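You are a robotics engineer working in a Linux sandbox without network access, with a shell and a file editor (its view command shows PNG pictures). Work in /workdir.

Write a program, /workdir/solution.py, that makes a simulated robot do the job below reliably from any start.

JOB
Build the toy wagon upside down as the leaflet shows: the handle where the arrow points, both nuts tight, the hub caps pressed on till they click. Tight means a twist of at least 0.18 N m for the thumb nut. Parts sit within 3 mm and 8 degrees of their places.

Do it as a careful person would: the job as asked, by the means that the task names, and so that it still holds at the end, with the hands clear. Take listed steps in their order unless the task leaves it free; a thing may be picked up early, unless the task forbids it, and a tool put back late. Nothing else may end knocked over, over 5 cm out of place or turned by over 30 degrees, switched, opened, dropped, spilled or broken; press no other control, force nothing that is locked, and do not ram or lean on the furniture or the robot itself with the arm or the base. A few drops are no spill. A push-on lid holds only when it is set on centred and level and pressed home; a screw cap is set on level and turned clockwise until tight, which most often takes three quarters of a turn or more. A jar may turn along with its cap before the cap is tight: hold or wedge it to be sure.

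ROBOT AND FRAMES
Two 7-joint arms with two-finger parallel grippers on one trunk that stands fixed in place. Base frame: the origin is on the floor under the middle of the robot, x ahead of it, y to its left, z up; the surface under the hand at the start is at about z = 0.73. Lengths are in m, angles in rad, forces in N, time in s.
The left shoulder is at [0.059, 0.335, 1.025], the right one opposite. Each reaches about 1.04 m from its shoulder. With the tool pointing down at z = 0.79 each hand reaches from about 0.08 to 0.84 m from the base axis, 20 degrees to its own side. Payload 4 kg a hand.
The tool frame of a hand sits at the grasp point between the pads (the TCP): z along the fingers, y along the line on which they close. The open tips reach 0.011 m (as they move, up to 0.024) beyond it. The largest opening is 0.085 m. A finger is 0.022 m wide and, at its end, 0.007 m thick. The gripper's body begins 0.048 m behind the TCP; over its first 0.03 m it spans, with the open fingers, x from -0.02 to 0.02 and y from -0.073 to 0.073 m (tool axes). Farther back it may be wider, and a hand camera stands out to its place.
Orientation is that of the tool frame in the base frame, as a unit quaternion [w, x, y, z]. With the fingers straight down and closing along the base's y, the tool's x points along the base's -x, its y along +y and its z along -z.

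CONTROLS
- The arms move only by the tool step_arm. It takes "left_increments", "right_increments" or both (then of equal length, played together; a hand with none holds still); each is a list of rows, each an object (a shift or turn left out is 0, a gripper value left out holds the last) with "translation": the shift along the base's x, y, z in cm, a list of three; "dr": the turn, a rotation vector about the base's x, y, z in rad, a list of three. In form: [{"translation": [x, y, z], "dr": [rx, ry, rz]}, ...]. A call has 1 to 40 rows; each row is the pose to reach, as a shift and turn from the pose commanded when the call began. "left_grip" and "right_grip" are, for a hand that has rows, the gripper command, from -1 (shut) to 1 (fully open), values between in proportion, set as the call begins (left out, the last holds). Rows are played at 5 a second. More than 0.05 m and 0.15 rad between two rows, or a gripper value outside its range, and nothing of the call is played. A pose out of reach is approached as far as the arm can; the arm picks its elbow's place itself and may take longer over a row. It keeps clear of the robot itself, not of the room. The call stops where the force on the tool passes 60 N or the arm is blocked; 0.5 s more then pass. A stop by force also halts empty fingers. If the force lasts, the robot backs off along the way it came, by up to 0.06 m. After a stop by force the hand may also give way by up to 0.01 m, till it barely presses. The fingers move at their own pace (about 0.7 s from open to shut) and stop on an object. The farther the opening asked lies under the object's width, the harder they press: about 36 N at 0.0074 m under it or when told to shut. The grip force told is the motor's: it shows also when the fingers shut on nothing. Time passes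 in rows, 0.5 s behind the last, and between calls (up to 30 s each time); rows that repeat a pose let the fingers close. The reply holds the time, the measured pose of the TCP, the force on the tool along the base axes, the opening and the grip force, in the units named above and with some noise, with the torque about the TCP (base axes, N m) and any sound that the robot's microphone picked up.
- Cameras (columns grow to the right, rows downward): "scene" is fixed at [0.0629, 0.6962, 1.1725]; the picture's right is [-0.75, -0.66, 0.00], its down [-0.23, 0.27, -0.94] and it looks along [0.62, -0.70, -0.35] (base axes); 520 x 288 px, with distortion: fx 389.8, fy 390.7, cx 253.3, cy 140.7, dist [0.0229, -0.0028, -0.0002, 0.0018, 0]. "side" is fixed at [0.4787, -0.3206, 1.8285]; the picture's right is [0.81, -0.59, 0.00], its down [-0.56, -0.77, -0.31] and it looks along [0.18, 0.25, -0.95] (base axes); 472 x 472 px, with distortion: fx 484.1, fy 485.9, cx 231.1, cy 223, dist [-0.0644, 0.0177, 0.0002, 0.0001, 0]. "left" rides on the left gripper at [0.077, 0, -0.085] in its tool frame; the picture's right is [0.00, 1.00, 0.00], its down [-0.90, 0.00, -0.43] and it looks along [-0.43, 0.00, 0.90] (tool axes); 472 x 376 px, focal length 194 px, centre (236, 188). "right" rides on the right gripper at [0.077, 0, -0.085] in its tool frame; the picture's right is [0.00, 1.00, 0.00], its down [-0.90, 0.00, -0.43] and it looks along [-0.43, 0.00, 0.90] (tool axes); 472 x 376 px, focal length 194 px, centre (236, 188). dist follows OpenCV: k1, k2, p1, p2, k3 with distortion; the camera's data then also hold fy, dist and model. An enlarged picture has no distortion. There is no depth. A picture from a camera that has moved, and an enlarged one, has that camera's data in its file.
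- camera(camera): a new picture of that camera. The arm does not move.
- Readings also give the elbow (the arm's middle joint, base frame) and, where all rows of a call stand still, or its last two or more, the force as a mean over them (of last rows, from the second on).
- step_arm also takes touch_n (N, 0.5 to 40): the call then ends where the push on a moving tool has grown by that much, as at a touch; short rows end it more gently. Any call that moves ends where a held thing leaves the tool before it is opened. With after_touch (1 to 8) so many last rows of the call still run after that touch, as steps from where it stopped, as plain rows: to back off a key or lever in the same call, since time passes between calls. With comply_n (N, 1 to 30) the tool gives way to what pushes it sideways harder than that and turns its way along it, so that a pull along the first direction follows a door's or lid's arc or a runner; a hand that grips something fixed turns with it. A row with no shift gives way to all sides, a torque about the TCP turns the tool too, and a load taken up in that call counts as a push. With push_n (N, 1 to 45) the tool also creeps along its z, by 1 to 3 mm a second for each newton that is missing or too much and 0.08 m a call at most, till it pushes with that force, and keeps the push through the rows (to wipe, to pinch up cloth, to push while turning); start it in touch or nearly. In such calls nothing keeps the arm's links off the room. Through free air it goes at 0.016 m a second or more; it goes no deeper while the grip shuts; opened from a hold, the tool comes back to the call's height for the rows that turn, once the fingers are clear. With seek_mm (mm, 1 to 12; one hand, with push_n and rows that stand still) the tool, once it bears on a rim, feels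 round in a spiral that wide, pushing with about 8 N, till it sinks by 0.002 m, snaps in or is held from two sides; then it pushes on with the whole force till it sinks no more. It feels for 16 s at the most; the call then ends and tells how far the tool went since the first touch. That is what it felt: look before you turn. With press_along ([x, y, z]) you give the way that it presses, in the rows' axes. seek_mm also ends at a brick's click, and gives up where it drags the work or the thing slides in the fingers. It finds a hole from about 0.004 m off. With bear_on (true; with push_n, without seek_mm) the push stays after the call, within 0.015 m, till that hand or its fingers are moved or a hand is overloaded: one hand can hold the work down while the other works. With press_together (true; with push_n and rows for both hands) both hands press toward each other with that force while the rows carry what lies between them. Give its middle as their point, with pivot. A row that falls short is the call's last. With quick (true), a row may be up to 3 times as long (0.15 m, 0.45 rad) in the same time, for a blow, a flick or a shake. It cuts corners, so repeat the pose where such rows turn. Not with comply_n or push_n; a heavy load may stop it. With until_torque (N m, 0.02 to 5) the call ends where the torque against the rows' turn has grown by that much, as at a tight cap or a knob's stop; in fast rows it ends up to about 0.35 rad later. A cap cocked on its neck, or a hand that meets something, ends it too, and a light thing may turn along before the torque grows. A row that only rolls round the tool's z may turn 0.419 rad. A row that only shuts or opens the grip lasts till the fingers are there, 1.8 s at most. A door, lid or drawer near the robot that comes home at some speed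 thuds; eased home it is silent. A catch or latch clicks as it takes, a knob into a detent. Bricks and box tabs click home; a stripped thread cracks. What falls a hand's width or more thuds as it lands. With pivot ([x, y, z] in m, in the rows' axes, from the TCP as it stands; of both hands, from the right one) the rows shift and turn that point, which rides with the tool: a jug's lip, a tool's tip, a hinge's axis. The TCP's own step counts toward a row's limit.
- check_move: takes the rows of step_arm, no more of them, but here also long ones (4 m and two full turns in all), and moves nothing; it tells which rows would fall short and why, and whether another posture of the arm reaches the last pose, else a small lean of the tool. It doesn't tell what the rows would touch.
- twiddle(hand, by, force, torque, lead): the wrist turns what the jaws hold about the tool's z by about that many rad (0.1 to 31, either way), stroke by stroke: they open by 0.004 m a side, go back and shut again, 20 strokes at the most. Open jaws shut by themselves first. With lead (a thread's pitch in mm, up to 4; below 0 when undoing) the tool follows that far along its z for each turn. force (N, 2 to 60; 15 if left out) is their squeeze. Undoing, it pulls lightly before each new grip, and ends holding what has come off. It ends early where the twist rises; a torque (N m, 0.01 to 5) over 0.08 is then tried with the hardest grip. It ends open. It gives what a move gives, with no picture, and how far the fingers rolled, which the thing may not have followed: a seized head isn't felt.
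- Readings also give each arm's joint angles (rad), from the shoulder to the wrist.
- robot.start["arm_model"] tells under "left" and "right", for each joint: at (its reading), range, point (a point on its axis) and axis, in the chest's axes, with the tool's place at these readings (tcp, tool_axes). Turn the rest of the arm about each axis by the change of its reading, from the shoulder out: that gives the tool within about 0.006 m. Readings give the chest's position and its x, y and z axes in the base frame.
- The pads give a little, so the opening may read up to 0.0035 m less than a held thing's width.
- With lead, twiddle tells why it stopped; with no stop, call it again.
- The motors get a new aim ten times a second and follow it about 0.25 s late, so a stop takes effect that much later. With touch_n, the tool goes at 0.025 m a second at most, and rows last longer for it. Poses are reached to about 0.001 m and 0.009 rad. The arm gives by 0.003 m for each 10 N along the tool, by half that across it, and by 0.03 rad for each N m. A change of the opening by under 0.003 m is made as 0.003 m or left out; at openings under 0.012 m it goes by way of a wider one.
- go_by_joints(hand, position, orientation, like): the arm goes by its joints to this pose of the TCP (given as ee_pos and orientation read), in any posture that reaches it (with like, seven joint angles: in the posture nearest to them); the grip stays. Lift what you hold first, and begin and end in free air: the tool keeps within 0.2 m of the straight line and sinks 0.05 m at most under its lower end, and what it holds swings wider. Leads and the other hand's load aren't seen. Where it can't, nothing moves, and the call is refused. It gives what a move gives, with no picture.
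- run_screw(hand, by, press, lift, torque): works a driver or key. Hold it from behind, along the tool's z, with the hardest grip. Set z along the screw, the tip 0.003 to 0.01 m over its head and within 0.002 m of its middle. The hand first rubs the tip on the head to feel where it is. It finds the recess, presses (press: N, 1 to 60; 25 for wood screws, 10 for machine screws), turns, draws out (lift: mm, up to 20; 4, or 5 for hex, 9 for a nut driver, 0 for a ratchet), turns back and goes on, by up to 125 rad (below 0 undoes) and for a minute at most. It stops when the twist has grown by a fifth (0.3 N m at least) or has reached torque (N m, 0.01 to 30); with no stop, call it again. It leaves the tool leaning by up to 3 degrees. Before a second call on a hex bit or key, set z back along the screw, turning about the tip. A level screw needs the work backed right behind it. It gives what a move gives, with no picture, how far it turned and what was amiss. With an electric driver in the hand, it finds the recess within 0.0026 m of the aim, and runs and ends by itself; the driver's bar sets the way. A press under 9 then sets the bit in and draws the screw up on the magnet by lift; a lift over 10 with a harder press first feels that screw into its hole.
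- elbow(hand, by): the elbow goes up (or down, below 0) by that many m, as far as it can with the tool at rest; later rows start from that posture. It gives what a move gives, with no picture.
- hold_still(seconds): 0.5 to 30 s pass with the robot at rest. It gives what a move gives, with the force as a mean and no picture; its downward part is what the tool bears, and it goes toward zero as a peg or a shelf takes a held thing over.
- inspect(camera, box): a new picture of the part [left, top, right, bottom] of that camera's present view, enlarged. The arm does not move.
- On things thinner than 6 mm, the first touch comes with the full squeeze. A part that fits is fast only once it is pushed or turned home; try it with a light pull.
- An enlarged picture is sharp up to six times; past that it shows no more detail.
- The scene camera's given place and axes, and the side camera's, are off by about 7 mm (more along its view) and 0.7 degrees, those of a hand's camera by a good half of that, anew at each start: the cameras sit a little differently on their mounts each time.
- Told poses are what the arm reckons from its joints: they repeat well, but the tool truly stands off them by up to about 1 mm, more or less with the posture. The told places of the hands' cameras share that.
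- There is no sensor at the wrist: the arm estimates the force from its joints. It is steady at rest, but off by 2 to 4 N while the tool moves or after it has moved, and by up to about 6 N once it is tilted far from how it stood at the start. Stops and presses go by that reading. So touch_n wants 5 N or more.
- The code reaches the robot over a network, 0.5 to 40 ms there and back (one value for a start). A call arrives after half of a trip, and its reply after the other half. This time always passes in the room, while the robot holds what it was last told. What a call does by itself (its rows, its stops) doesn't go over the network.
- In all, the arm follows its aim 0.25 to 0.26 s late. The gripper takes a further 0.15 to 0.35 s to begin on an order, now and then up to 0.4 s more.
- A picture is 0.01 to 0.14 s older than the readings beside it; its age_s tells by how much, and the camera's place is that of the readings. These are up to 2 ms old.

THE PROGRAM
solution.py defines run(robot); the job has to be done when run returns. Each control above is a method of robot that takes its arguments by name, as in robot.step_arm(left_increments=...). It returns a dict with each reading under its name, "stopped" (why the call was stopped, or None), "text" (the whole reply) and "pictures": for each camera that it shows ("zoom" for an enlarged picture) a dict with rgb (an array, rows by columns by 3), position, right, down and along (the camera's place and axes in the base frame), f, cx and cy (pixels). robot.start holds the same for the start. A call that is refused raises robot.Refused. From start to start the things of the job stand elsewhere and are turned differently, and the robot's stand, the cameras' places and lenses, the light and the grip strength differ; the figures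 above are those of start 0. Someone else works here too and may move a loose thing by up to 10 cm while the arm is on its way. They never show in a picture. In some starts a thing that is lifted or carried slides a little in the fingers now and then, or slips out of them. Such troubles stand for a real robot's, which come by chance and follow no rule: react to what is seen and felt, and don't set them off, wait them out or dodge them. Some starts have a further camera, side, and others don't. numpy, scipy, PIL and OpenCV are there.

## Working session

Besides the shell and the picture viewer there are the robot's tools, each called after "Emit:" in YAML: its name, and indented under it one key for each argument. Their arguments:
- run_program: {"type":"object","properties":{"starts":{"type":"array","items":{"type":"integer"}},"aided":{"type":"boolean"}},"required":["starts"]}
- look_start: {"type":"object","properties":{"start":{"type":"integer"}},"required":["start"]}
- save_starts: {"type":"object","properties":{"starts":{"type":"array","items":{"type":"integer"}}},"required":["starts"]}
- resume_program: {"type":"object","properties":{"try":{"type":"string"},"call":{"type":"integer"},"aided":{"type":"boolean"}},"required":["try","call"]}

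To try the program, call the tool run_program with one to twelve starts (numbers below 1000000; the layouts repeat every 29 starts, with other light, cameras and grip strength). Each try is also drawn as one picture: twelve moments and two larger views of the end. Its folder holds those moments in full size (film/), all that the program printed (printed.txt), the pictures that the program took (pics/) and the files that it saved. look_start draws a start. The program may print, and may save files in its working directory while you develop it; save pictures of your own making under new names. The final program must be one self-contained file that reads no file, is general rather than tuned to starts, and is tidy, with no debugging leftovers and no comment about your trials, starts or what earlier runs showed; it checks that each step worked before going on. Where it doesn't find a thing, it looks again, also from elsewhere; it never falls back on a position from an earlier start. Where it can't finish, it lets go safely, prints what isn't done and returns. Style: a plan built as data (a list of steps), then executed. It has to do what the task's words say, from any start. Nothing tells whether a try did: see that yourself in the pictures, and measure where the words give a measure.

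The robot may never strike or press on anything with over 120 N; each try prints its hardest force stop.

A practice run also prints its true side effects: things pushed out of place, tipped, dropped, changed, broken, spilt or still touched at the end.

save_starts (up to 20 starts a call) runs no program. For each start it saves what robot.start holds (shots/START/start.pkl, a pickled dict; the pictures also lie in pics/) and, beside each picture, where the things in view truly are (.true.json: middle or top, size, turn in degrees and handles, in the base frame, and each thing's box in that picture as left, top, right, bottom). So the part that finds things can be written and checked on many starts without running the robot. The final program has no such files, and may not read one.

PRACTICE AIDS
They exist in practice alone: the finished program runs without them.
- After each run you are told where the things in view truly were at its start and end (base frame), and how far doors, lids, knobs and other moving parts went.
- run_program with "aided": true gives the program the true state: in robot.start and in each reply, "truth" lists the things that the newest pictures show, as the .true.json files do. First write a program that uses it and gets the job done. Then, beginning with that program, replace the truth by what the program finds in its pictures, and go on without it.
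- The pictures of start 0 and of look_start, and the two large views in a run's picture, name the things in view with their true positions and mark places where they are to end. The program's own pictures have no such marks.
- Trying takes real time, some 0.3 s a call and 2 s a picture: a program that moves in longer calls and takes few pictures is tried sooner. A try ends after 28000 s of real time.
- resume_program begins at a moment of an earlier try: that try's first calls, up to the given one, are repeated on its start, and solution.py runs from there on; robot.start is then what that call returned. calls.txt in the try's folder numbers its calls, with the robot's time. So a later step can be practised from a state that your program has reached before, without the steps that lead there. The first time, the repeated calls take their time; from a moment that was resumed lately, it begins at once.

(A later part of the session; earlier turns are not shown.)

```bash
cd /workdir && cat dev/10_math.py dev/20_vision.py
```

```text
"""Builds the toy wagon upside down, in the leaflet's order, with both arms.

Everything is found with the two hand cameras: colour patches say roughly where a
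part is, and its edges, fitted to the enlarged picture, say exactly where.
"""
from collections import namedtuple
from contextlib import suppress
from itertools import product

import cv2
import numpy as np
from scipy.ndimage import gaussian_filter1d, map_coordinates
from scipy.optimize import least_squares
from scipy.spatial.transform import Rotation

MM = 0.001
X, Y, Z = np.eye(3)


# ---------------------------------------------------------------- frames

def vec(*values):
    return np.array(values, float)


def mm(*values):
    return vec(*values) * MM


def norm(v):
    return float(np.linalg.norm(v))


def unit(v):
    return v / np.maximum(np.linalg.norm(v, axis=-1, keepdims=True), 1e-12)


def wrap(angle):
    return (angle + np.pi) % (2 * np.pi) - np.pi


def turn(rotvec):
    return Rotation.from_rotvec(rotvec).as_matrix()


def rotvec(matrix):
    return Rotation.from_matrix(matrix).as_rotvec()


def bearing(v):
    return float(np.arctan2(v[1], v[0]))


def level(angle):
    return vec(np.cos(angle), np.sin(angle), 0)


def angle_between(a, b):
    return float(np.arccos(np.clip(unit(a) @ unit(b), -1, 1)))


class Pose:
    """A place p and axes R (columns)."""

    def __init__(self, p=(0, 0, 0), R=np.eye(3)):
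        self.p, self.R = np.array(p, float), np.array(R, float)

    def __mul__(self, other):
        return Pose(self.at(other.p), self.R @ other.R)

    def inverse(self):
        return Pose(-self.p @ self.R, self.R.T)

    def at(self, points):
        return np.asarray(points) @ self.R.T + self.p

    def local(self, points):
        return (np.asarray(points) - self.p) @ self.R

    def shifted(self, shift):
        return Pose(self.p + shift, self.R)

    def nudged(self, twist):
        """Shifted and turned along its own axes."""
        return self * Pose(twist[:3], turn(twist[3:6]))

    def turned(self, rotation, about):
        R = turn(rotation)
        return Pose(about + R @ (self.p - about), R @ self.R)

    x = property(lambda self: self.R[:, 0])
    y = property(lambda self: self.R[:, 1])
    z = property(lambda self: self.R[:, 2])
    yaw = property(lambda self: bearing(self.R[:, 0]))


def upright(p, yaw=0.0):
    return Pose(p, turn(yaw * Z))


# ---------------------------------------------------------------- pictures and edge fitting

CHANNELS = {
    'light': vec(0.4, 0.35, 0.25),
    'green': vec(-0.6, 1.0, -0.4),
    'warm': vec(0.8, 0.2, -1.0),
    'red': vec(1.0, -1.0, 0.0),
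}
GLARE = 0.5  # pixels by which bright areas may spread into dark ones


class View:
    """A picture, with the pose of its camera corrected by the camera's mount error."""

    def __init__(self, picture, mount=np.zeros(6), gain=np.ones(3)):
        self.rgb = picture['rgb'].astype(np.float32) * gain.astype(np.float32)
        self.f = picture['f']
        self.centre = vec(picture['cx'], picture['cy']) - 0.5
        self.size = vec(*self.rgb.shape[1::-1])
        axes = np.stack([picture['right'], picture['down'], picture['along']], axis=1)
        self.told = Pose(picture['position'], Rotation.from_matrix(axes).as_matrix())
        self.camera = self.told.nudged(mount)
        self.screens = []
        self.channels = {}

    def project(self, points, camera=None):
        q = (camera or self.camera).local(points)
        return q[..., :2] / np.maximum(q[..., 2:], 1e-3) * self.f + self.centre

    def on_level(self, pixels, height):
        q = (np.asarray(pixels, float) - self.centre) / self.f
        rays = np.concatenate([q, np.ones_like(q[..., :1])], axis=-1) @ self.camera.R.T
        return self.camera.p + rays * (height - self.camera.p[2]) / np.minimum(rays[..., 2:], -1e-3)

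    def scale(self, point):
        """Pixels per metre at a point."""
        return self.f / max(self.camera.local(point)[2], 0.02)

    def shows(self, points):
        """Which points lie in the picture and are not behind one of its screens (boxes)."""
        pixels = self.project(points)
        seen = np.all((pixels > 3) & (pixels < self.size - 4), axis=-1)
        seen &= self.camera.local(points)[..., 2] > 0.02
        for box in self.screens:
            seen &= ~box.hides(self.camera.p, points)
        return seen

    def covered(self, boxes):
        """A mask of the pixels that some boxes fill."""
        mask = np.zeros(self.rgb.shape[:2], np.uint8)
        for box in boxes:
            cv2.fillConvexPoly(mask, cv2.convexHull(np.clip(self.project(box.corners()), -9999, 9999).astype(np.int32)), 1)
        return mask > 0

    def sample(self, channel, pixels):
        if channel not in self.channels:
            plane = self.rgb @ CHANNELS[channel].astype(np.float32)
            self.channels[channel] = cv2.GaussianBlur(plane, (0, 0), 0.8)
        return map_coordinates(self.channels[channel], [pixels[..., 1], pixels[..., 0]], order=1, mode='nearest')

    def contrast(self, edge, pixels, fall):
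        """How well the picture agrees with an edge; fall gives the drop in values sampled across it."""
        if edge.channel:
            return edge.sign * fall(self.sample(edge.channel, pixels))
        return np.linalg.norm([fall(self.sample(channel, pixels)) for channel in ('light', 'green', 'warm')], axis=0)


class Box:
    """A solid block, given by a pose and its lower and upper bounds along that pose's axes."""

    def __init__(self, low, high, pose=Pose()):
        self.low, self.high, self.pose = np.minimum(low, high), np.maximum(low, high), pose

    def moved(self, pose):
        return Box(self.low, self.high, pose * self.pose)

    def grown(self, margin):
        return Box(self.low - margin, self.high + margin, self.pose)

    def corners(self):
        return self.pose.at(list(product(*zip(self.low, self.high))))

    def distance(self, points):
        """Distance of points from the block, below zero inside it."""
        q = self.pose.local(points)
        d = np.maximum(self.low - q, q - self.high)
        return np.linalg.norm(np.maximum(d, 0), axis=-1) + np.minimum(d.max(axis=-1), 0)

    def surface(self, spacing):
        ticks = [np.linspace(a, b, int((b - a) / spacing) + 2) for a, b in zip(self.low, self.high)]
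        grid = np.stack(np.meshgrid(*ticks), axis=-1).reshape(-1, 3)
        return self.pose.at(grid[np.any((grid == self.low) | (grid == self.high), axis=1)])

    def hides(self, eye, points):
        start = self.pose.local(eye)
        way = self.pose.local(points) - start
        way = np.where(np.abs(way) < 1e-9, 1e-9, way)
        a, b = (self.low - start) / way, (self.high - start) / way
        return np.maximum(np.minimum(a, b).max(axis=-1), 0) < np.minimum(np.maximum(a, b).min(axis=-1), 1)


# Points on an edge, its direction and its outward direction there, which of them face the camera,
# the colour channel that falls (sign 1) or rises (-1) outward (None for any), and how ragged it is.
Edge = namedtuple('Edge', 'points along out facing channel sign ragged', defaults=(0.0,))
Match = namedtuple('Match', 'points pixels normals found glare slack')


class Fit(namedtuple('Fit', 'pose support count')):
    """A fitted pose, the share of its visible edge points that agree with the pictures, and their number."""
    merit = property(lambda self: self.count * (2 * self.support - 1))


def line(a, b, out, channel, sign=1, facing=True, count=14):
    a, b = np.asarray(a, float), np.asarray(b, float)
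    points = a + np.outer(np.linspace(0.1, 0.9, count), b - a)
    same = np.ones((count, 1))
    return Edge(points, same * unit(b - a), same * out, np.full(count, facing), channel, sign)


def circle(radius, height, channel, sign=1, facing=True, count=48):
    """A circle round the z axis."""
    angles = np.arange(count) * 2 * np.pi / count
    out = np.stack([np.cos(angles), np.sin(angles), 0 * angles], axis=1)
    points = out * radius + height * Z
    return Edge(points, np.cross(Z, out), out, np.full(count, facing), channel, sign)


def block_outline(low, high, eye, channel, spacing=5 * MM, glancing=0.0):
    """The edges of a block that make its outline as seen from eye. Those of a face that is seen at less
    than a glancing angle are left out, as it may show black."""
    edges = []
    for k in range(3):
        i, j = (k + 1) % 3, (k + 2) % 3
        for si, sj in product((-1, 1), repeat=2):
            a = np.array(low, float)
            a[i], a[j] = (high if si > 0 else low)[i], (high if sj > 0 else low)[j]
            b = a.copy()
            b[k] = high[k]
            back, front = sorted((si * (eye[i] - a[i]), sj * (eye[j] - a[j])))
            out = si * np.eye(3)[i] + sj * np.eye(3)[j]
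            count = int(np.clip((high[k] - low[k]) / spacing, 8, 26))
            edges.append(line(a, b, out, channel, facing=back <= 0 < front - glancing * norm(eye - a), count=count))
    return edges


def lathe_outline(profile, eye, channel, sign=1):
    """The outline of a turned, convex shape as seen from eye; profile lists the radius and height of its rims."""
    radii, heights = np.transpose(profile)
    edges = []
    for radius, height in profile:
        rim = circle(radius, height, channel, sign)
        normal = unit(np.cross(rim.along, rim.points - eye))
        normal *= np.sign(np.sum(normal * (rim.points - heights.mean() * Z), axis=1, keepdims=True))
        extent = np.max(np.outer(np.hypot(*normal.T[:2]), radii) + np.outer(normal[:, 2], heights), axis=1)
        edges.append(rim._replace(out=normal, facing=np.sum(normal * rim.points, axis=1) > extent - 0.02 * MM))
    radius, apart = radii.max(), norm(eye[:2])
    low, high = heights[radii == radius]
    for side in (-1, 1):
        out = level(bearing(eye) + side * np.arccos(min(radius / max(apart, 1e-9), 1)))
        edges.append(line(out * radius + low * Z, out * radius + high * Z, out, channel, sign,
                          apart > 3 * radius, count=8))
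    return edges


def ragged(edges, by):
    return [edge._replace(ragged=edge.ragged + by) for edge in edges]


def placed(edges, pose):
    return [e._replace(points=pose.at(e.points), along=e.along @ pose.R.T, out=e.out @ pose.R.T) for e in edges]


def edge_pixels(view, pose, edge):
    """An edge's points in the picture, with their outward normals and whether they show."""
    points = pose.at(edge.points)
    pixels = view.project(points)
    along = view.project(pose.at(edge.points + 1e-4 * edge.along)) - pixels
    out = view.project(pose.at(edge.points + 1e-4 * edge.out)) - pixels
    normals = unit(along[:, ::-1] * (1, -1))
    normals *= np.sign(np.sum(normals * out, axis=1, keepdims=True))
    seen = edge.facing & (np.linalg.norm(along, axis=1) > 0.2e-4 * view.scale(pose.p))
    return pixels, normals, seen & view.shows(points) if seen.any() else seen


def match_edges(view, shape, pose, reach):
    """Searches across each edge of a shape, up to reach pixels, for the step in the picture."""
    parts = []
    for edge in shape(pose.local(view.camera.p)):
        slack = edge.ragged * view.scale(pose.p)
        steps = np.arange(-reach - slack - 2, reach + slack + 2.01, 0.5)
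        pixels, normals, seen = edge_pixels(view, pose, edge)
        pixels, normals = pixels[seen], normals[seen]
        fall = view.contrast(edge, pixels[:, None] + steps[:, None] * normals[:, None],
                             lambda values: -2 * gaussian_filter1d(values, 1.5, axis=1, order=1, mode='nearest'))
        before, here, after = fall[:, 2:-4], fall[:, 3:-3], fall[:, 4:-2]
        peaks = np.where((here >= before) & (here > after), here, 0)
        best = np.argmax(peaks * np.exp(-0.7 * (steps[3:-3] / (reach + slack)) ** 2), axis=1)
        a, b, c = (v[np.arange(len(best)), best] for v in (before, here, after))
        offset = steps[3:-3][best] + 0.25 * np.clip((a - c) / np.minimum(a - 2 * b + c, -1e-9), -1, 1)
        found = peaks[np.arange(len(best)), best] > 2.5
        glare = np.full(len(best), edge.sign if edge.channel == 'light' else 0)
        parts.append((edge.points[seen], pixels + offset[:, None] * normals, normals, found, glare, np.full(len(best), slack)))
    return Match(*(np.concatenate(column) for column in zip(*parts)))


def misfit(view, match, pose, glare, camera=None):
    """How many pixels each matched point lies off its edge, if bright areas spread by glare pixels;
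    on a ragged edge a pixel counts for less."""
    apart = view.project(pose.at(match.points), camera) - match.pixels
    return (np.sum(apart * match.normals, axis=1) + glare * match.glare) / (1 + match.slack / 1.3)


def slide_to_edges(view, shape, poses, reach):
    """Slides a shape across the picture from each of some poses; returns the pose where its edges agree best."""
    scale = view.scale(poses[0].p)
    ticks = np.linspace(-reach * scale, reach * scale, 2 * int(min(reach * scale / 1.5, 14)) + 3)
    shifts = np.stack(np.meshgrid(ticks, ticks), axis=-1).reshape(-1, 1, 2)
    gap = max(1.5, ticks[1] - ticks[0])
    best = (-np.inf, poses[0])
    for pose in poses:
        score = np.zeros(len(shifts))
        for edge in shape(pose.local(view.camera.p)):
            pixels, normals, seen = edge_pixels(view, pose, edge)
            at, across = pixels[seen][::2] + shifts, gap * normals[seen][::2]
            fall = view.contrast(edge, np.stack([at - across, at + across]), lambda values: values[0] - values[1])
            score += np.tanh(fall / 30).sum(axis=1)
        k = np.argmax(score)
        if score[k] > best[0]:
            best = (score[k], pose.shifted(view.camera.R[:, :2] @ shifts[k, 0] / scale))
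    return best[1]


def fit_shape(views, shape, prior, spread, reach=4 * MM):
    """The pose in which a shape's edges lie on the pictures' edges; spread holds how far prior may be off
    along and about its own axes."""
    spread = np.append(spread, GLARE)
    first = slide_to_edges(views[0], shape, [prior], reach) if reach else prior
    twist = np.concatenate([prior.local(first.p), rotvec(prior.R.T @ first.R), [0]])
    for pixels in (9, 5, 3, 2):
        matches = [match_edges(view, shape, prior.nudged(twist), pixels) for view in views]
        found = np.concatenate([match.found for match in matches])
        if found.sum() < 8:
            return Fit(prior, 0.0, len(found))

        def errors(twist):
            pose = prior.nudged(twist)
            return np.concatenate([misfit(view, match, pose, twist[6]) for view, match in zip(views, matches)])

        for _ in range(4):
            error = errors(twist)
            slope = np.stack([(errors(twist + 1e-6 * e) - error) / 1e-6 for e in np.eye(7)], axis=1)
            weight = 0.5 * found / (1 + (error / (0.25 * pixels)) ** 2)
            twist = twist - np.linalg.solve(slope.T @ (weight[:, None] * slope) + np.diag(spread ** -2),
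                                            slope.T @ (weight * error) + twist / spread ** 2)
    return Fit(prior.nudged(twist), float(np.mean(found & (np.abs(errors(twist)) < 1.3))), len(found))
```

```bash
cd /workdir && cat dev/30_parts.py dev/40_arm.py
```

```text
# ---------------------------------------------------------------- the kit

TABLE, TABLE_EDGE, TABLE_SIDE = 0.73, 0.48, 0.58
DECK = 40 * MM                                   # top of the upturned bed over the table
BOLT_X = {'rear': -70 * MM, 'front': 70 * MM}    # along the arrow from the bed's middle
BOLT_TOP = {'rear': 84 * MM, 'front': 96 * MM}
BEAM_HEIGHT, BEAM_END = 30 * MM, 64 * MM
BEAM_TOP = TABLE + DECK + BEAM_HEIGHT            # of a fitted beam, over the floor
AXLE_HEIGHT, AXLE_END, CAPPED_END = 18 * MM, 98 * MM, 102 * MM
SNAP = 2 * MM                                    # the last stretch of a cap's way, which takes force
HANDLE_HEIGHT, CROSSBAR_X = 11 * MM, 150 * MM
WASHER_HEIGHT = 4 * MM
PITCH, THREAD = 1 * MM, 6 * MM                   # a nut's way for one turn, and for all its turns
SIDES = {'left': 1, 'right': -1}
ARROW = MM * np.array([(35.57, 0, 40.5), (-0.33, 25.63, 40.5), (-0.33, 9.3, 40.5), (-35.02, 9.3, 40.5),
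                       (-35.02, -9.3, 40.5), (-0.33, -9.3, 40.5), (-0.33, -25.63, 40.5)])


def mm_box(low, high):
    return Box(*mm(low, high))


def drum_cloud(radius, low, high):
    """Points on the surface of a cylinder along z."""
    ring = circle(1.0, 0.0, None, count=int(radius / MM * 1.5) + 8).points
    walls = [ring * radius + h * Z for h in np.linspace(low, high, int((high - low) / (4 * MM)) + 2)]
    faces = [ring * r + h * Z for r in np.arange(0, radius, 6 * MM) for h in (low, high)]
    return np.concatenate(walls + faces)


RIBS = [mm_box((14 * side, -10, 30), (19 * side, 10, 35)) for side in (1, -1)]   # on a beam, to either side of its hole


def bed_edges(eye):
    return [line(a, b, np.cross(b - a, Z), 'light', count=16) for a, b in zip(ARROW, np.roll(ARROW, -1, axis=0))]


def beam_edges(eye):
    body = mm_box((-63.7, -11.8, 0.2), (63.7, 11.8, 29.7))
    hole = circle(3.3 * MM, 28.4 * MM, 'light', -1, unit(eye)[2] > 0.8, count=24)
    ribs = [edge._replace(facing=edge.facing & ~body.grown(MM).hides(eye, 2 * edge.points - eye))
            for rib in RIBS if abs(unit(eye)[1]) > 0.7 for edge in block_outline(rib.low, rib.high, eye, 'warm')]
    return block_outline(body.low, body.high, eye, 'warm', glancing=0.22) + [hole] + ribs


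def handle_edges(eye):
    shaft = block_outline(*mm((-13.4, -12, 0), (140, 12, 10.7)), eye, 'warm')
    frame = Pose(vec(CROSSBAR_X, 0, 5.6 * MM), turn(np.pi / 2 * X))
    bar = lathe_outline(mm((5.6, -32.7), (5.6, 32.7)), frame.local(eye), 'red')
    bar = [edge._replace(facing=edge.facing & (np.abs(edge.points[:, 2]) > 15 * MM)) for edge in bar]
    hole = circle(3.23 * MM, 10.7 * MM, 'light', -1, count=24)
    return [edge for edge in shaft if edge.points[:, 0].min() < 0.13] + placed(bar, frame) + [hole]


def washer_edges(eye):
    hole = circle(3.6 * MM, 2 * MM + np.sign(eye[2]) * 1.5 * MM, None, count=24)
    return ragged(lathe_outline(mm((11.2, 0.6), (11.2, 3.4)), eye, None) + [hole], 0.3 * MM)


def nut_edges(eye):
    radius, underside = 13.55 * MM, 4.6 * MM
    above, below = unit(eye)[2] > 0.25, unit(eye)[2] < -0.25
    holes = [circle(3.17 * MM, 14.8 * MM, None, facing=above, count=32), circle(4.35 * MM, 0, None, facing=below, count=24)]

    def peeps_out(points):
        crossing = points + (eye - points) * (underside - points[:, 2:]) / np.maximum(eye[2] - points[:, 2:], MM)
        return np.hypot(*crossing.T[:2]) > radius + 2 * MM

    collar = [edge._replace(facing=edge.facing & peeps_out(edge.points))
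              for edge in lathe_outline(mm((7.65, 0.3), (7.65, 3.5)), eye, None)]
    collar = [circle(7.65 * MM, 0.3 * MM, None, count=24)] if below else collar[:1] + collar[2:]
    return ragged(lathe_outline([(radius, underside), (radius, 14.8 * MM)], eye, None) + collar, 0.35 * MM) + holes


def wheel_edges(eye):
    hub = circle(21.05 * MM, 8.08 * MM * np.sign(eye[2]), 'light', 1, abs(unit(eye)[2]) > 0.12, count=72)
    return lathe_outline(mm((25.88, -9), (28.93, -6.47), (28.93, 6.47), (25.88, 9)), eye, 'light', -1) + [hub]


def cap_edges(eye):
    hole = circle(4.5 * MM, 0, 'red', -1, unit(eye)[2] < -0.2, count=24)
    return ragged(lathe_outline(mm((10.94, 0), (10.94, 14.1), (10.05, 15.7), (5, 18)), eye, None) + [hole], 0.1 * MM)


def rack_edges(eye):
    sides = block_outline(*mm((-60, -25.5, 0), (60, 25.5, 10.3)), eye, 'warm')[:4]
    return sides + block_outline(*mm((-60, -20, 0), (60, 20, 3)), eye, 'warm', 3 * MM)[4:8]


def stand_edges(eye):
    return block_outline(*mm((-44.6, -19.3, 0), (44.6, 19.3, 2.5)), eye, 'warm', 3 * MM)


class Kind:
    """A sort of thing: its edges, its bulk (for round parts their radius and extent along z),
    and the tilts about its x at which it can come to lie, the likeliest first."""

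    def __init__(self, name, edges=None, boxes=(), drum=None, tilts=(0.0,), middle=None, spacing=5 * MM):
        self.name, self.edges, self.drum, self.tilts = name, edges, drum and vec(*drum) * MM, tilts
        if drum:
            radius, low, high = self.drum
            self.boxes = [Box(vec(-radius, -radius, low), vec(radius, radius, high))]
            self.cloud = drum_cloud(*self.drum)
        else:
            self.boxes = list(boxes)
            self.cloud = np.concatenate([box.surface(spacing) for box in boxes])
        self.middle = (self.boxes[0].low + self.boxes[0].high) / 2 if middle is None else middle
        self.radius = np.linalg.norm(self.cloud - self.middle, axis=1).max()

    def resting(self, spot, tilt, yaw, floor=TABLE, slope=0.0):
        """The pose in which it lies on a floor with its middle over a spot, its x rising at a slope."""
        R = turn(yaw * Z) @ turn(-slope * Y) @ turn(tilt * X)
        return Pose(vec(*(spot[:2] - R[:2] @ self.middle), floor - (self.cloud @ R[2]).min()), R)


BED = Kind('bed', bed_edges, [mm_box((-110, -60, 0), (110, 60, 40)),
                              mm_box((-73, -3, 40), (-67, 3, 84)), mm_box((67, -3, 40), (73, 3, 96))], middle=DECK * Z)
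BEAM = Kind('beam', beam_edges, [mm_box((-64, -12, 0), (64, 12, 30)), mm_box((-98, -4, 14), (98, 4, 22))] + RIBS,
            tilts=(0, np.pi / 2))
HANDLE = Kind('handle', handle_edges, [mm_box((-13, -12, 0), (150, 12, 11)), mm_box((144, -33, 0), (156, 33, 12))])
WASHER = Kind('washer', washer_edges, drum=(11.3, 0, 4), tilts=(0, 0.37))
NUT = Kind('nut', nut_edges, drum=(13.8, 0, 15), tilts=(0, np.pi / 2, np.pi))
WHEEL = Kind('wheel', wheel_edges, drum=(29, -9, 9), tilts=(np.pi / 2, 0, 0.45, 1.0))
CAP = Kind('cap', cap_edges, drum=(11, 0, 18), tilts=(0, np.pi / 2, np.pi))
RACK = Kind('rack', rack_edges, [mm_box((-60, -26, 0), (60, 26, 5)),
                                 mm_box((-60, 18, 5), (60, 26, 11)), mm_box((-60, -26, 5), (60, -18, 11))])
STAND = Kind('stand', stand_edges, [mm_box((-45, -20, 0), (45, 20, 4)), mm_box((-45, -6, 4), (45, 6, 8))], spacing=2.5 * MM)
LEAFLET = Kind('leaflet', None, [Box(vec(0, -0.22, 0), vec(0.004, 0.22, 0.28), Pose(R=turn(0.5 * Y)))])
SMALL = (WASHER, NUT, CAP)


class Thing:
    def __init__(self, kind, pose, seed=None):
        self.kind, self.pose, self.seed = kind, pose, seed   # the last is the patch by which it was found

    middle = property(lambda self: self.pose.at(self.kind.middle))
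    cloud = property(lambda self: self.pose.at(self.kind.cloud))
    boxes = property(lambda self: [box.moved(self.pose) for box in self.kind.boxes])


class Step(namedtuple('Step', 'kind end side', defaults=(None,))):
    """One part to be fitted: at the rear or the front of the bed and, on an axle, left or right."""

    def __str__(self):
        return ' '.join(word for word in (self.end, self.side, self.kind.name) if word)

    @property
    def slot(self):
        """Where the part ends, in the bed's frame; its z points out along the bolt or axle."""
        x = BOLT_X[self.end]
        if self.side:
            out = SIDES[self.side] * Y
            apart = BEAM_END + (9.3 if self.kind is WHEEL else 20.2) * MM
            return Pose(vec(x, 0, DECK + AXLE_HEIGHT) + apart * out, np.stack([Z, np.cross(out, Z), out], axis=1))
        deck = DECK + BEAM_HEIGHT + HANDLE_HEIGHT * (self.end == 'front')
        height = {BEAM: DECK, HANDLE: DECK + BEAM_HEIGHT, WASHER: deck, NUT: deck + WASHER_HEIGHT}[self.kind]
        return upright(vec(x, 0, height), np.pi / 2 * (self.kind is BEAM))

    @property
    def travel(self):
        """How far the part goes from first meeting its bolt or axle to its place."""
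        if self.side:
            return AXLE_END - abs(self.slot.p[1]) - self.kind.drum[1]
        return BOLT_TOP[self.end] - self.slot.p[2]

    @property
    def drop(self):
        """How far short of its place the part is let go; a washer leaves no room for fingers there."""
        return 8 * MM * (self.kind is WASHER)


ENDS = ('rear', 'front')
PLAN = ([Step(BEAM, end) for end in ENDS]
        + [Step(HANDLE, 'front')]
        + [Step(WASHER, end) for end in ENDS]
        + [Step(NUT, end) for end in ENDS]
        + [Step(WHEEL, end, side) for end in ENDS for side in SIDES]
        + [Step(CAP, end, side) for end in ENDS for side in SIDES])


# ---------------------------------------------------------------- the arms

UPPER_ARM, FOREARM, WRIST = 0.421, 0.314, 0.309   # the last from the wrist to the grasp point
REACH = 0.724                   # farthest from shoulder to wrist
OPEN, PAD = 85 * MM, 11 * MM    # widest opening; half a finger's width
ELBOW_UP = vec(0, 0.07, 0, 1.93, 0, 0.67, 0)   # joint angles of a parked arm
FINGERS_DOWN = np.diag([1.0, -1.0, -1.0])
HAND_CAMERA = Pose(vec(0.077, 0, -0.085), np.array([[0, -0.9026, -0.4305], [1, 0, 0], [0, -0.4305, 0.9026]]))


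class Trouble(Exception):
    """A step did not go as it should; it may be tried again after a new look."""


def tool_axes(heading, lean=0.0, bank=0.0):
    """Tool axes with the camera toward heading; lean raises the camera, bank tips the fingers sideways."""
    return turn(heading * Z) @ turn(bank * X) @ turn(-lean * Y) @ FINGERS_DOWN


def tip_depth(opening):
    """How far the finger tips reach beyond the grasp point."""
    return np.sqrt(0.0571 ** 2 - (opening / 2 - 0.0048) ** 2) - 0.0325


def finger_boxes(opening):
    tip, y = tip_depth(opening), opening / 2
    parts = [(PAD, y, y + 0.0075, tip - 0.01, tip), (PAD, y, y + 0.011, tip - 0.038, tip - 0.01),
             (0.0135, y + 0.003, y + 0.026, tip - 0.06, tip - 0.037), (0.02, y, y + 0.036, -0.05, tip - 0.058)]
    return [Box(vec(-x, s * y0, z0), vec(x, s * y1, z1)) for x, y0, y1, z0, z1 in parts for s in (1, -1)]


PALM = mm_box((-20, -73, -100), (20, 73, -48))
HAND_BOXES = [PALM, mm_box((-58, -45, -300), (45, 45, -85)), mm_box((40, -14, -125), (105, 14, -83)),
              mm_box((0, -50, -195), (90, 50, -150))]


def clearance(tool, opening, cloud):
    """The least gap between the hand and a cloud of points or, but for the finger tips, the table."""
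    boxes = finger_boxes(opening) + HAND_BOXES
    lowest = [tool.at(box.corners())[:, 2].min() - TABLE for box in (boxes[:2] + boxes[4:])]
    if min(lowest[:2]) < 0:
        return -1.0
    near = tool.local(cloud)
    near = near[np.all((near > (-0.09, -0.11, -0.33)) & (near < (0.135, 0.11, 0.055)), axis=1)]
    gaps = [box.distance(near).min() for box in boxes] if len(near) else []
    return min(gaps + [min(lowest[2:]) - 5 * MM, 0.03])


class Arm:
    """One arm with its gripper and its camera."""

    def __init__(self, cell, name):
        self.cell, self.name, self.side = cell, name, SIDES[name]
        self.shoulder = vec(0.059, 0.335 * self.side, 1.025)
        self.park = Pose(vec(0.515, 0.3 * self.side, 1.04), tool_axes(0, 0.47))
        self.lens = View(cell.robot.start['pictures'][name])   # serves to foresee what the camera will show
        self.mount, self.gain, self.calibrated = np.zeros(6), np.ones(3), False
        self.load = None  # the part in the fingers, posed in the tool's frame
        self.source = None  # where that part was taken from
        self.width = 0.0  # how far it held the fingers open
        self.bias = np.zeros(3)  # how far off this arm's camera sees the wagon when parked

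    def reading(self, name):
        return self.cell.readings[f'{self.name}_{name}']

    @property
    def pose(self):
        w, x, y, z = self.reading('orientation')
        return Pose(self.reading('ee_pos'), Rotation.from_quat([x, y, z, w]).as_matrix())

    @property
    def opening(self):
        return self.reading('grip_width')

    @property
    def force(self):
        return vec(*self.reading('ft_force'))

    @property
    def cloud(self):
        return np.concatenate([box.moved(self.pose).surface(12 * MM) for box in finger_boxes(self.opening) + HAND_BOXES])

    def attitude(self, pose):
        """Heading, lean and bank of the tool; the heading is counted within the wrist's range."""
        middle = bearing(pose.p - WRIST * pose.z - self.shoulder)
        heading = middle + wrap(bearing(pose.y) + np.pi / 2 - middle)
        bank = -np.arcsin(np.clip(pose.y[2], -1, 1))
        x = pose.x @ tool_axes(heading, 0, bank)
        return vec(heading, np.arctan2(-x[2], x[0]), bank)

    def wrist_joints(self, pose):
        """Roll, bend and twist of the wrist at a pose, with the elbow up and a little out."""
        to_wrist = pose.p - WRIST * pose.z - self.shoulder
        span, along = norm(to_wrist), unit(to_wrist)
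        hinge = turn(-0.25 * self.side * along) @ unit(np.cross(Z, along))
        dip = np.arccos(np.clip((span ** 2 + FOREARM ** 2 - UPPER_ARM ** 2) / (2 * span * FOREARM), -1, 1))
        forearm = turn(dip * hinge) @ along
        bend = unit(np.cross(forearm, pose.z))
        return (np.arctan2(np.cross(hinge, bend) @ forearm, hinge @ bend), angle_between(forearm, pose.z),
                np.arctan2(bend @ pose.x, -bend @ pose.y))

    def ease(self, pose):
        """How easily the arm takes a pose: 1 at best, below 0 if it can't."""
        wrist = pose.p - WRIST * pose.z
        span = norm(wrist - self.shoulder)
        if not 0.3 < span < REACH or pose.z[2] > -0.3:
            return -1.0
        roll, bend, twist = self.wrist_joints(pose)
        return min(1.0, (REACH - span) / 0.03, (self.side * wrist[1] + 0.08) / 0.08,
                   (1.25 - angle_between(pose.z, -Z)) / 0.2, (2.2 - abs(roll)) / 0.4,
                   (bend - 0.2) / 0.2, (1.95 - bend) / 0.2, (2.6 - abs(twist)) / 0.4)

    def path(self, start, end, spacing):
        """Poses from start to end, at most spacing apart; in a wide turn the tool leans as it suits the arm."""
        first, last = self.attitude(start), self.attitude(end)
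        if norm(rotvec(end.R @ start.R.T)) < 0.3:
            last[0] = first[0] + wrap(last[0] - first[0])
        options = []
        for dip in (0.0, 0.2, 0.4, -0.3, -0.6):
            count = int(max(norm(end.p - start.p) / spacing, (norm(last - first) + 2 * abs(dip)) / 0.11)) + 1
            poses = [Pose(start.p + t * (end.p - start.p), tool_axes(*(first + t * (last - first) - 4 * t * (1 - t) * dip * Y)))
                     for t in np.arange(1, count + 1) / count]
            strained = abs(last[0] - first[0]) > 0.8 and sum(self.ease(pose) < -0.1 for pose in poses)
            if not strained:
                return poses
            options.append((strained / count, poses))
        return min(options, key=lambda option: option[0])[1]

    def is_at(self, pose):
        return norm(self.pose.p - pose.p) < 5 * MM and norm(rotvec(self.pose.R @ pose.R.T)) < 0.05

    def rows(self, poses):
        start = self.pose
        return {f'{self.name}_increments': [
            {'translation': list(100 * (pose.p - start.p)), 'dr': list(rotvec(pose.R @ start.R.T))} for pose in poses]}

    def play(self, poses, grip=None, **options):
        if grip is not None:
            options[f'{self.name}_grip'] = float(np.clip(2 * grip / OPEN - 1, -1, 1))
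        return self.cell.call('step_arm', **self.rows(poses), **options)

    def move(self, target, speed=0.2):
        """Goes straight to a pose, and raises Trouble if it doesn't get there."""
        for _ in range(4):
            poses = self.path(self.pose, target, speed / 5)
            stopped = self.play(poses[:39] + poses[:39][-1:])['stopped']
            if stopped:
                raise Trouble(f'the {self.name} arm was {stopped}')
            if self.is_at(target):
                return
            if len(poses) < 40:
                self.cell.call('elbow', hand=self.name, by=0.15)
        raise Trouble(f'the {self.name} arm did not get to its pose')

    def creep(self, *targets, touch=8.0, step=4 * MM):
        """Goes slowly, and so more exactly, through some poses; tells whether a touch stopped it twice."""
        poses = [pose for start, end in zip((self.pose,) + targets, targets) for pose in self.path(start, end, step)]
        for force in (touch, touch + 3):   # a light touch may be no more than the joints' friction
            if not self.play(poses + poses[-1:], touch_n=force)['stopped']:
                return False
            poses = poses[np.argmin([norm(pose.p - self.pose.p) for pose in poses]):]
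        return True

    def straighten(self):
        """Parks the arm, from free air, with its elbow up; the elbow wanders as the arm works."""
        if not self.is_at(self.park) or np.abs(self.reading('joint angles') - ELBOW_UP).max() > 0.35:
            x, y, z, w = Rotation.from_matrix(self.park.R).as_quat()
            self.cell.call('go_by_joints', hand=self.name, position=list(self.park.p),
                           orientation=[w, x, y, z], like=list(ELBOW_UP))

    def grip(self, opening):
        self.play([self.pose] * 6, grip=opening)

    def look(self, points=None, box=None, margin=8 * MM):
        """An enlarged picture of some points, or of a box in the camera's view."""
        if box is None:
            self.lens.camera = self.pose * HAND_CAMERA
            pixels = self.lens.project(points)
            pad = margin * self.lens.scale(points.mean(axis=0)) + 4
            low, high = pixels.min(axis=0) - pad, pixels.max(axis=0) + pad
            span = np.clip(np.max((high - low) / self.lens.size), 1 / 6, 1) * self.lens.size
            low = np.clip((low + high - span) / 2, 0, self.lens.size - span)
            box = [*low, *(low + span)]
        reply = self.cell.robot.inspect(camera=self.name, box=[int(round(b)) for b in box])
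        return View(reply['pictures']['zoom'], self.mount, self.gain)

    def aimed_at(self, point, heading, lean, distance, up=0.6, side=0.0):
        """The tool pose whose camera sees a point at a distance, up and side radians off the tool's z."""
        R = tool_axes(heading, lean)
        ray = R @ unit(vec(-np.sin(up), np.tan(side), np.cos(up)))
        return Pose(point - distance * ray - R @ HAND_CAMERA.p, R)
```

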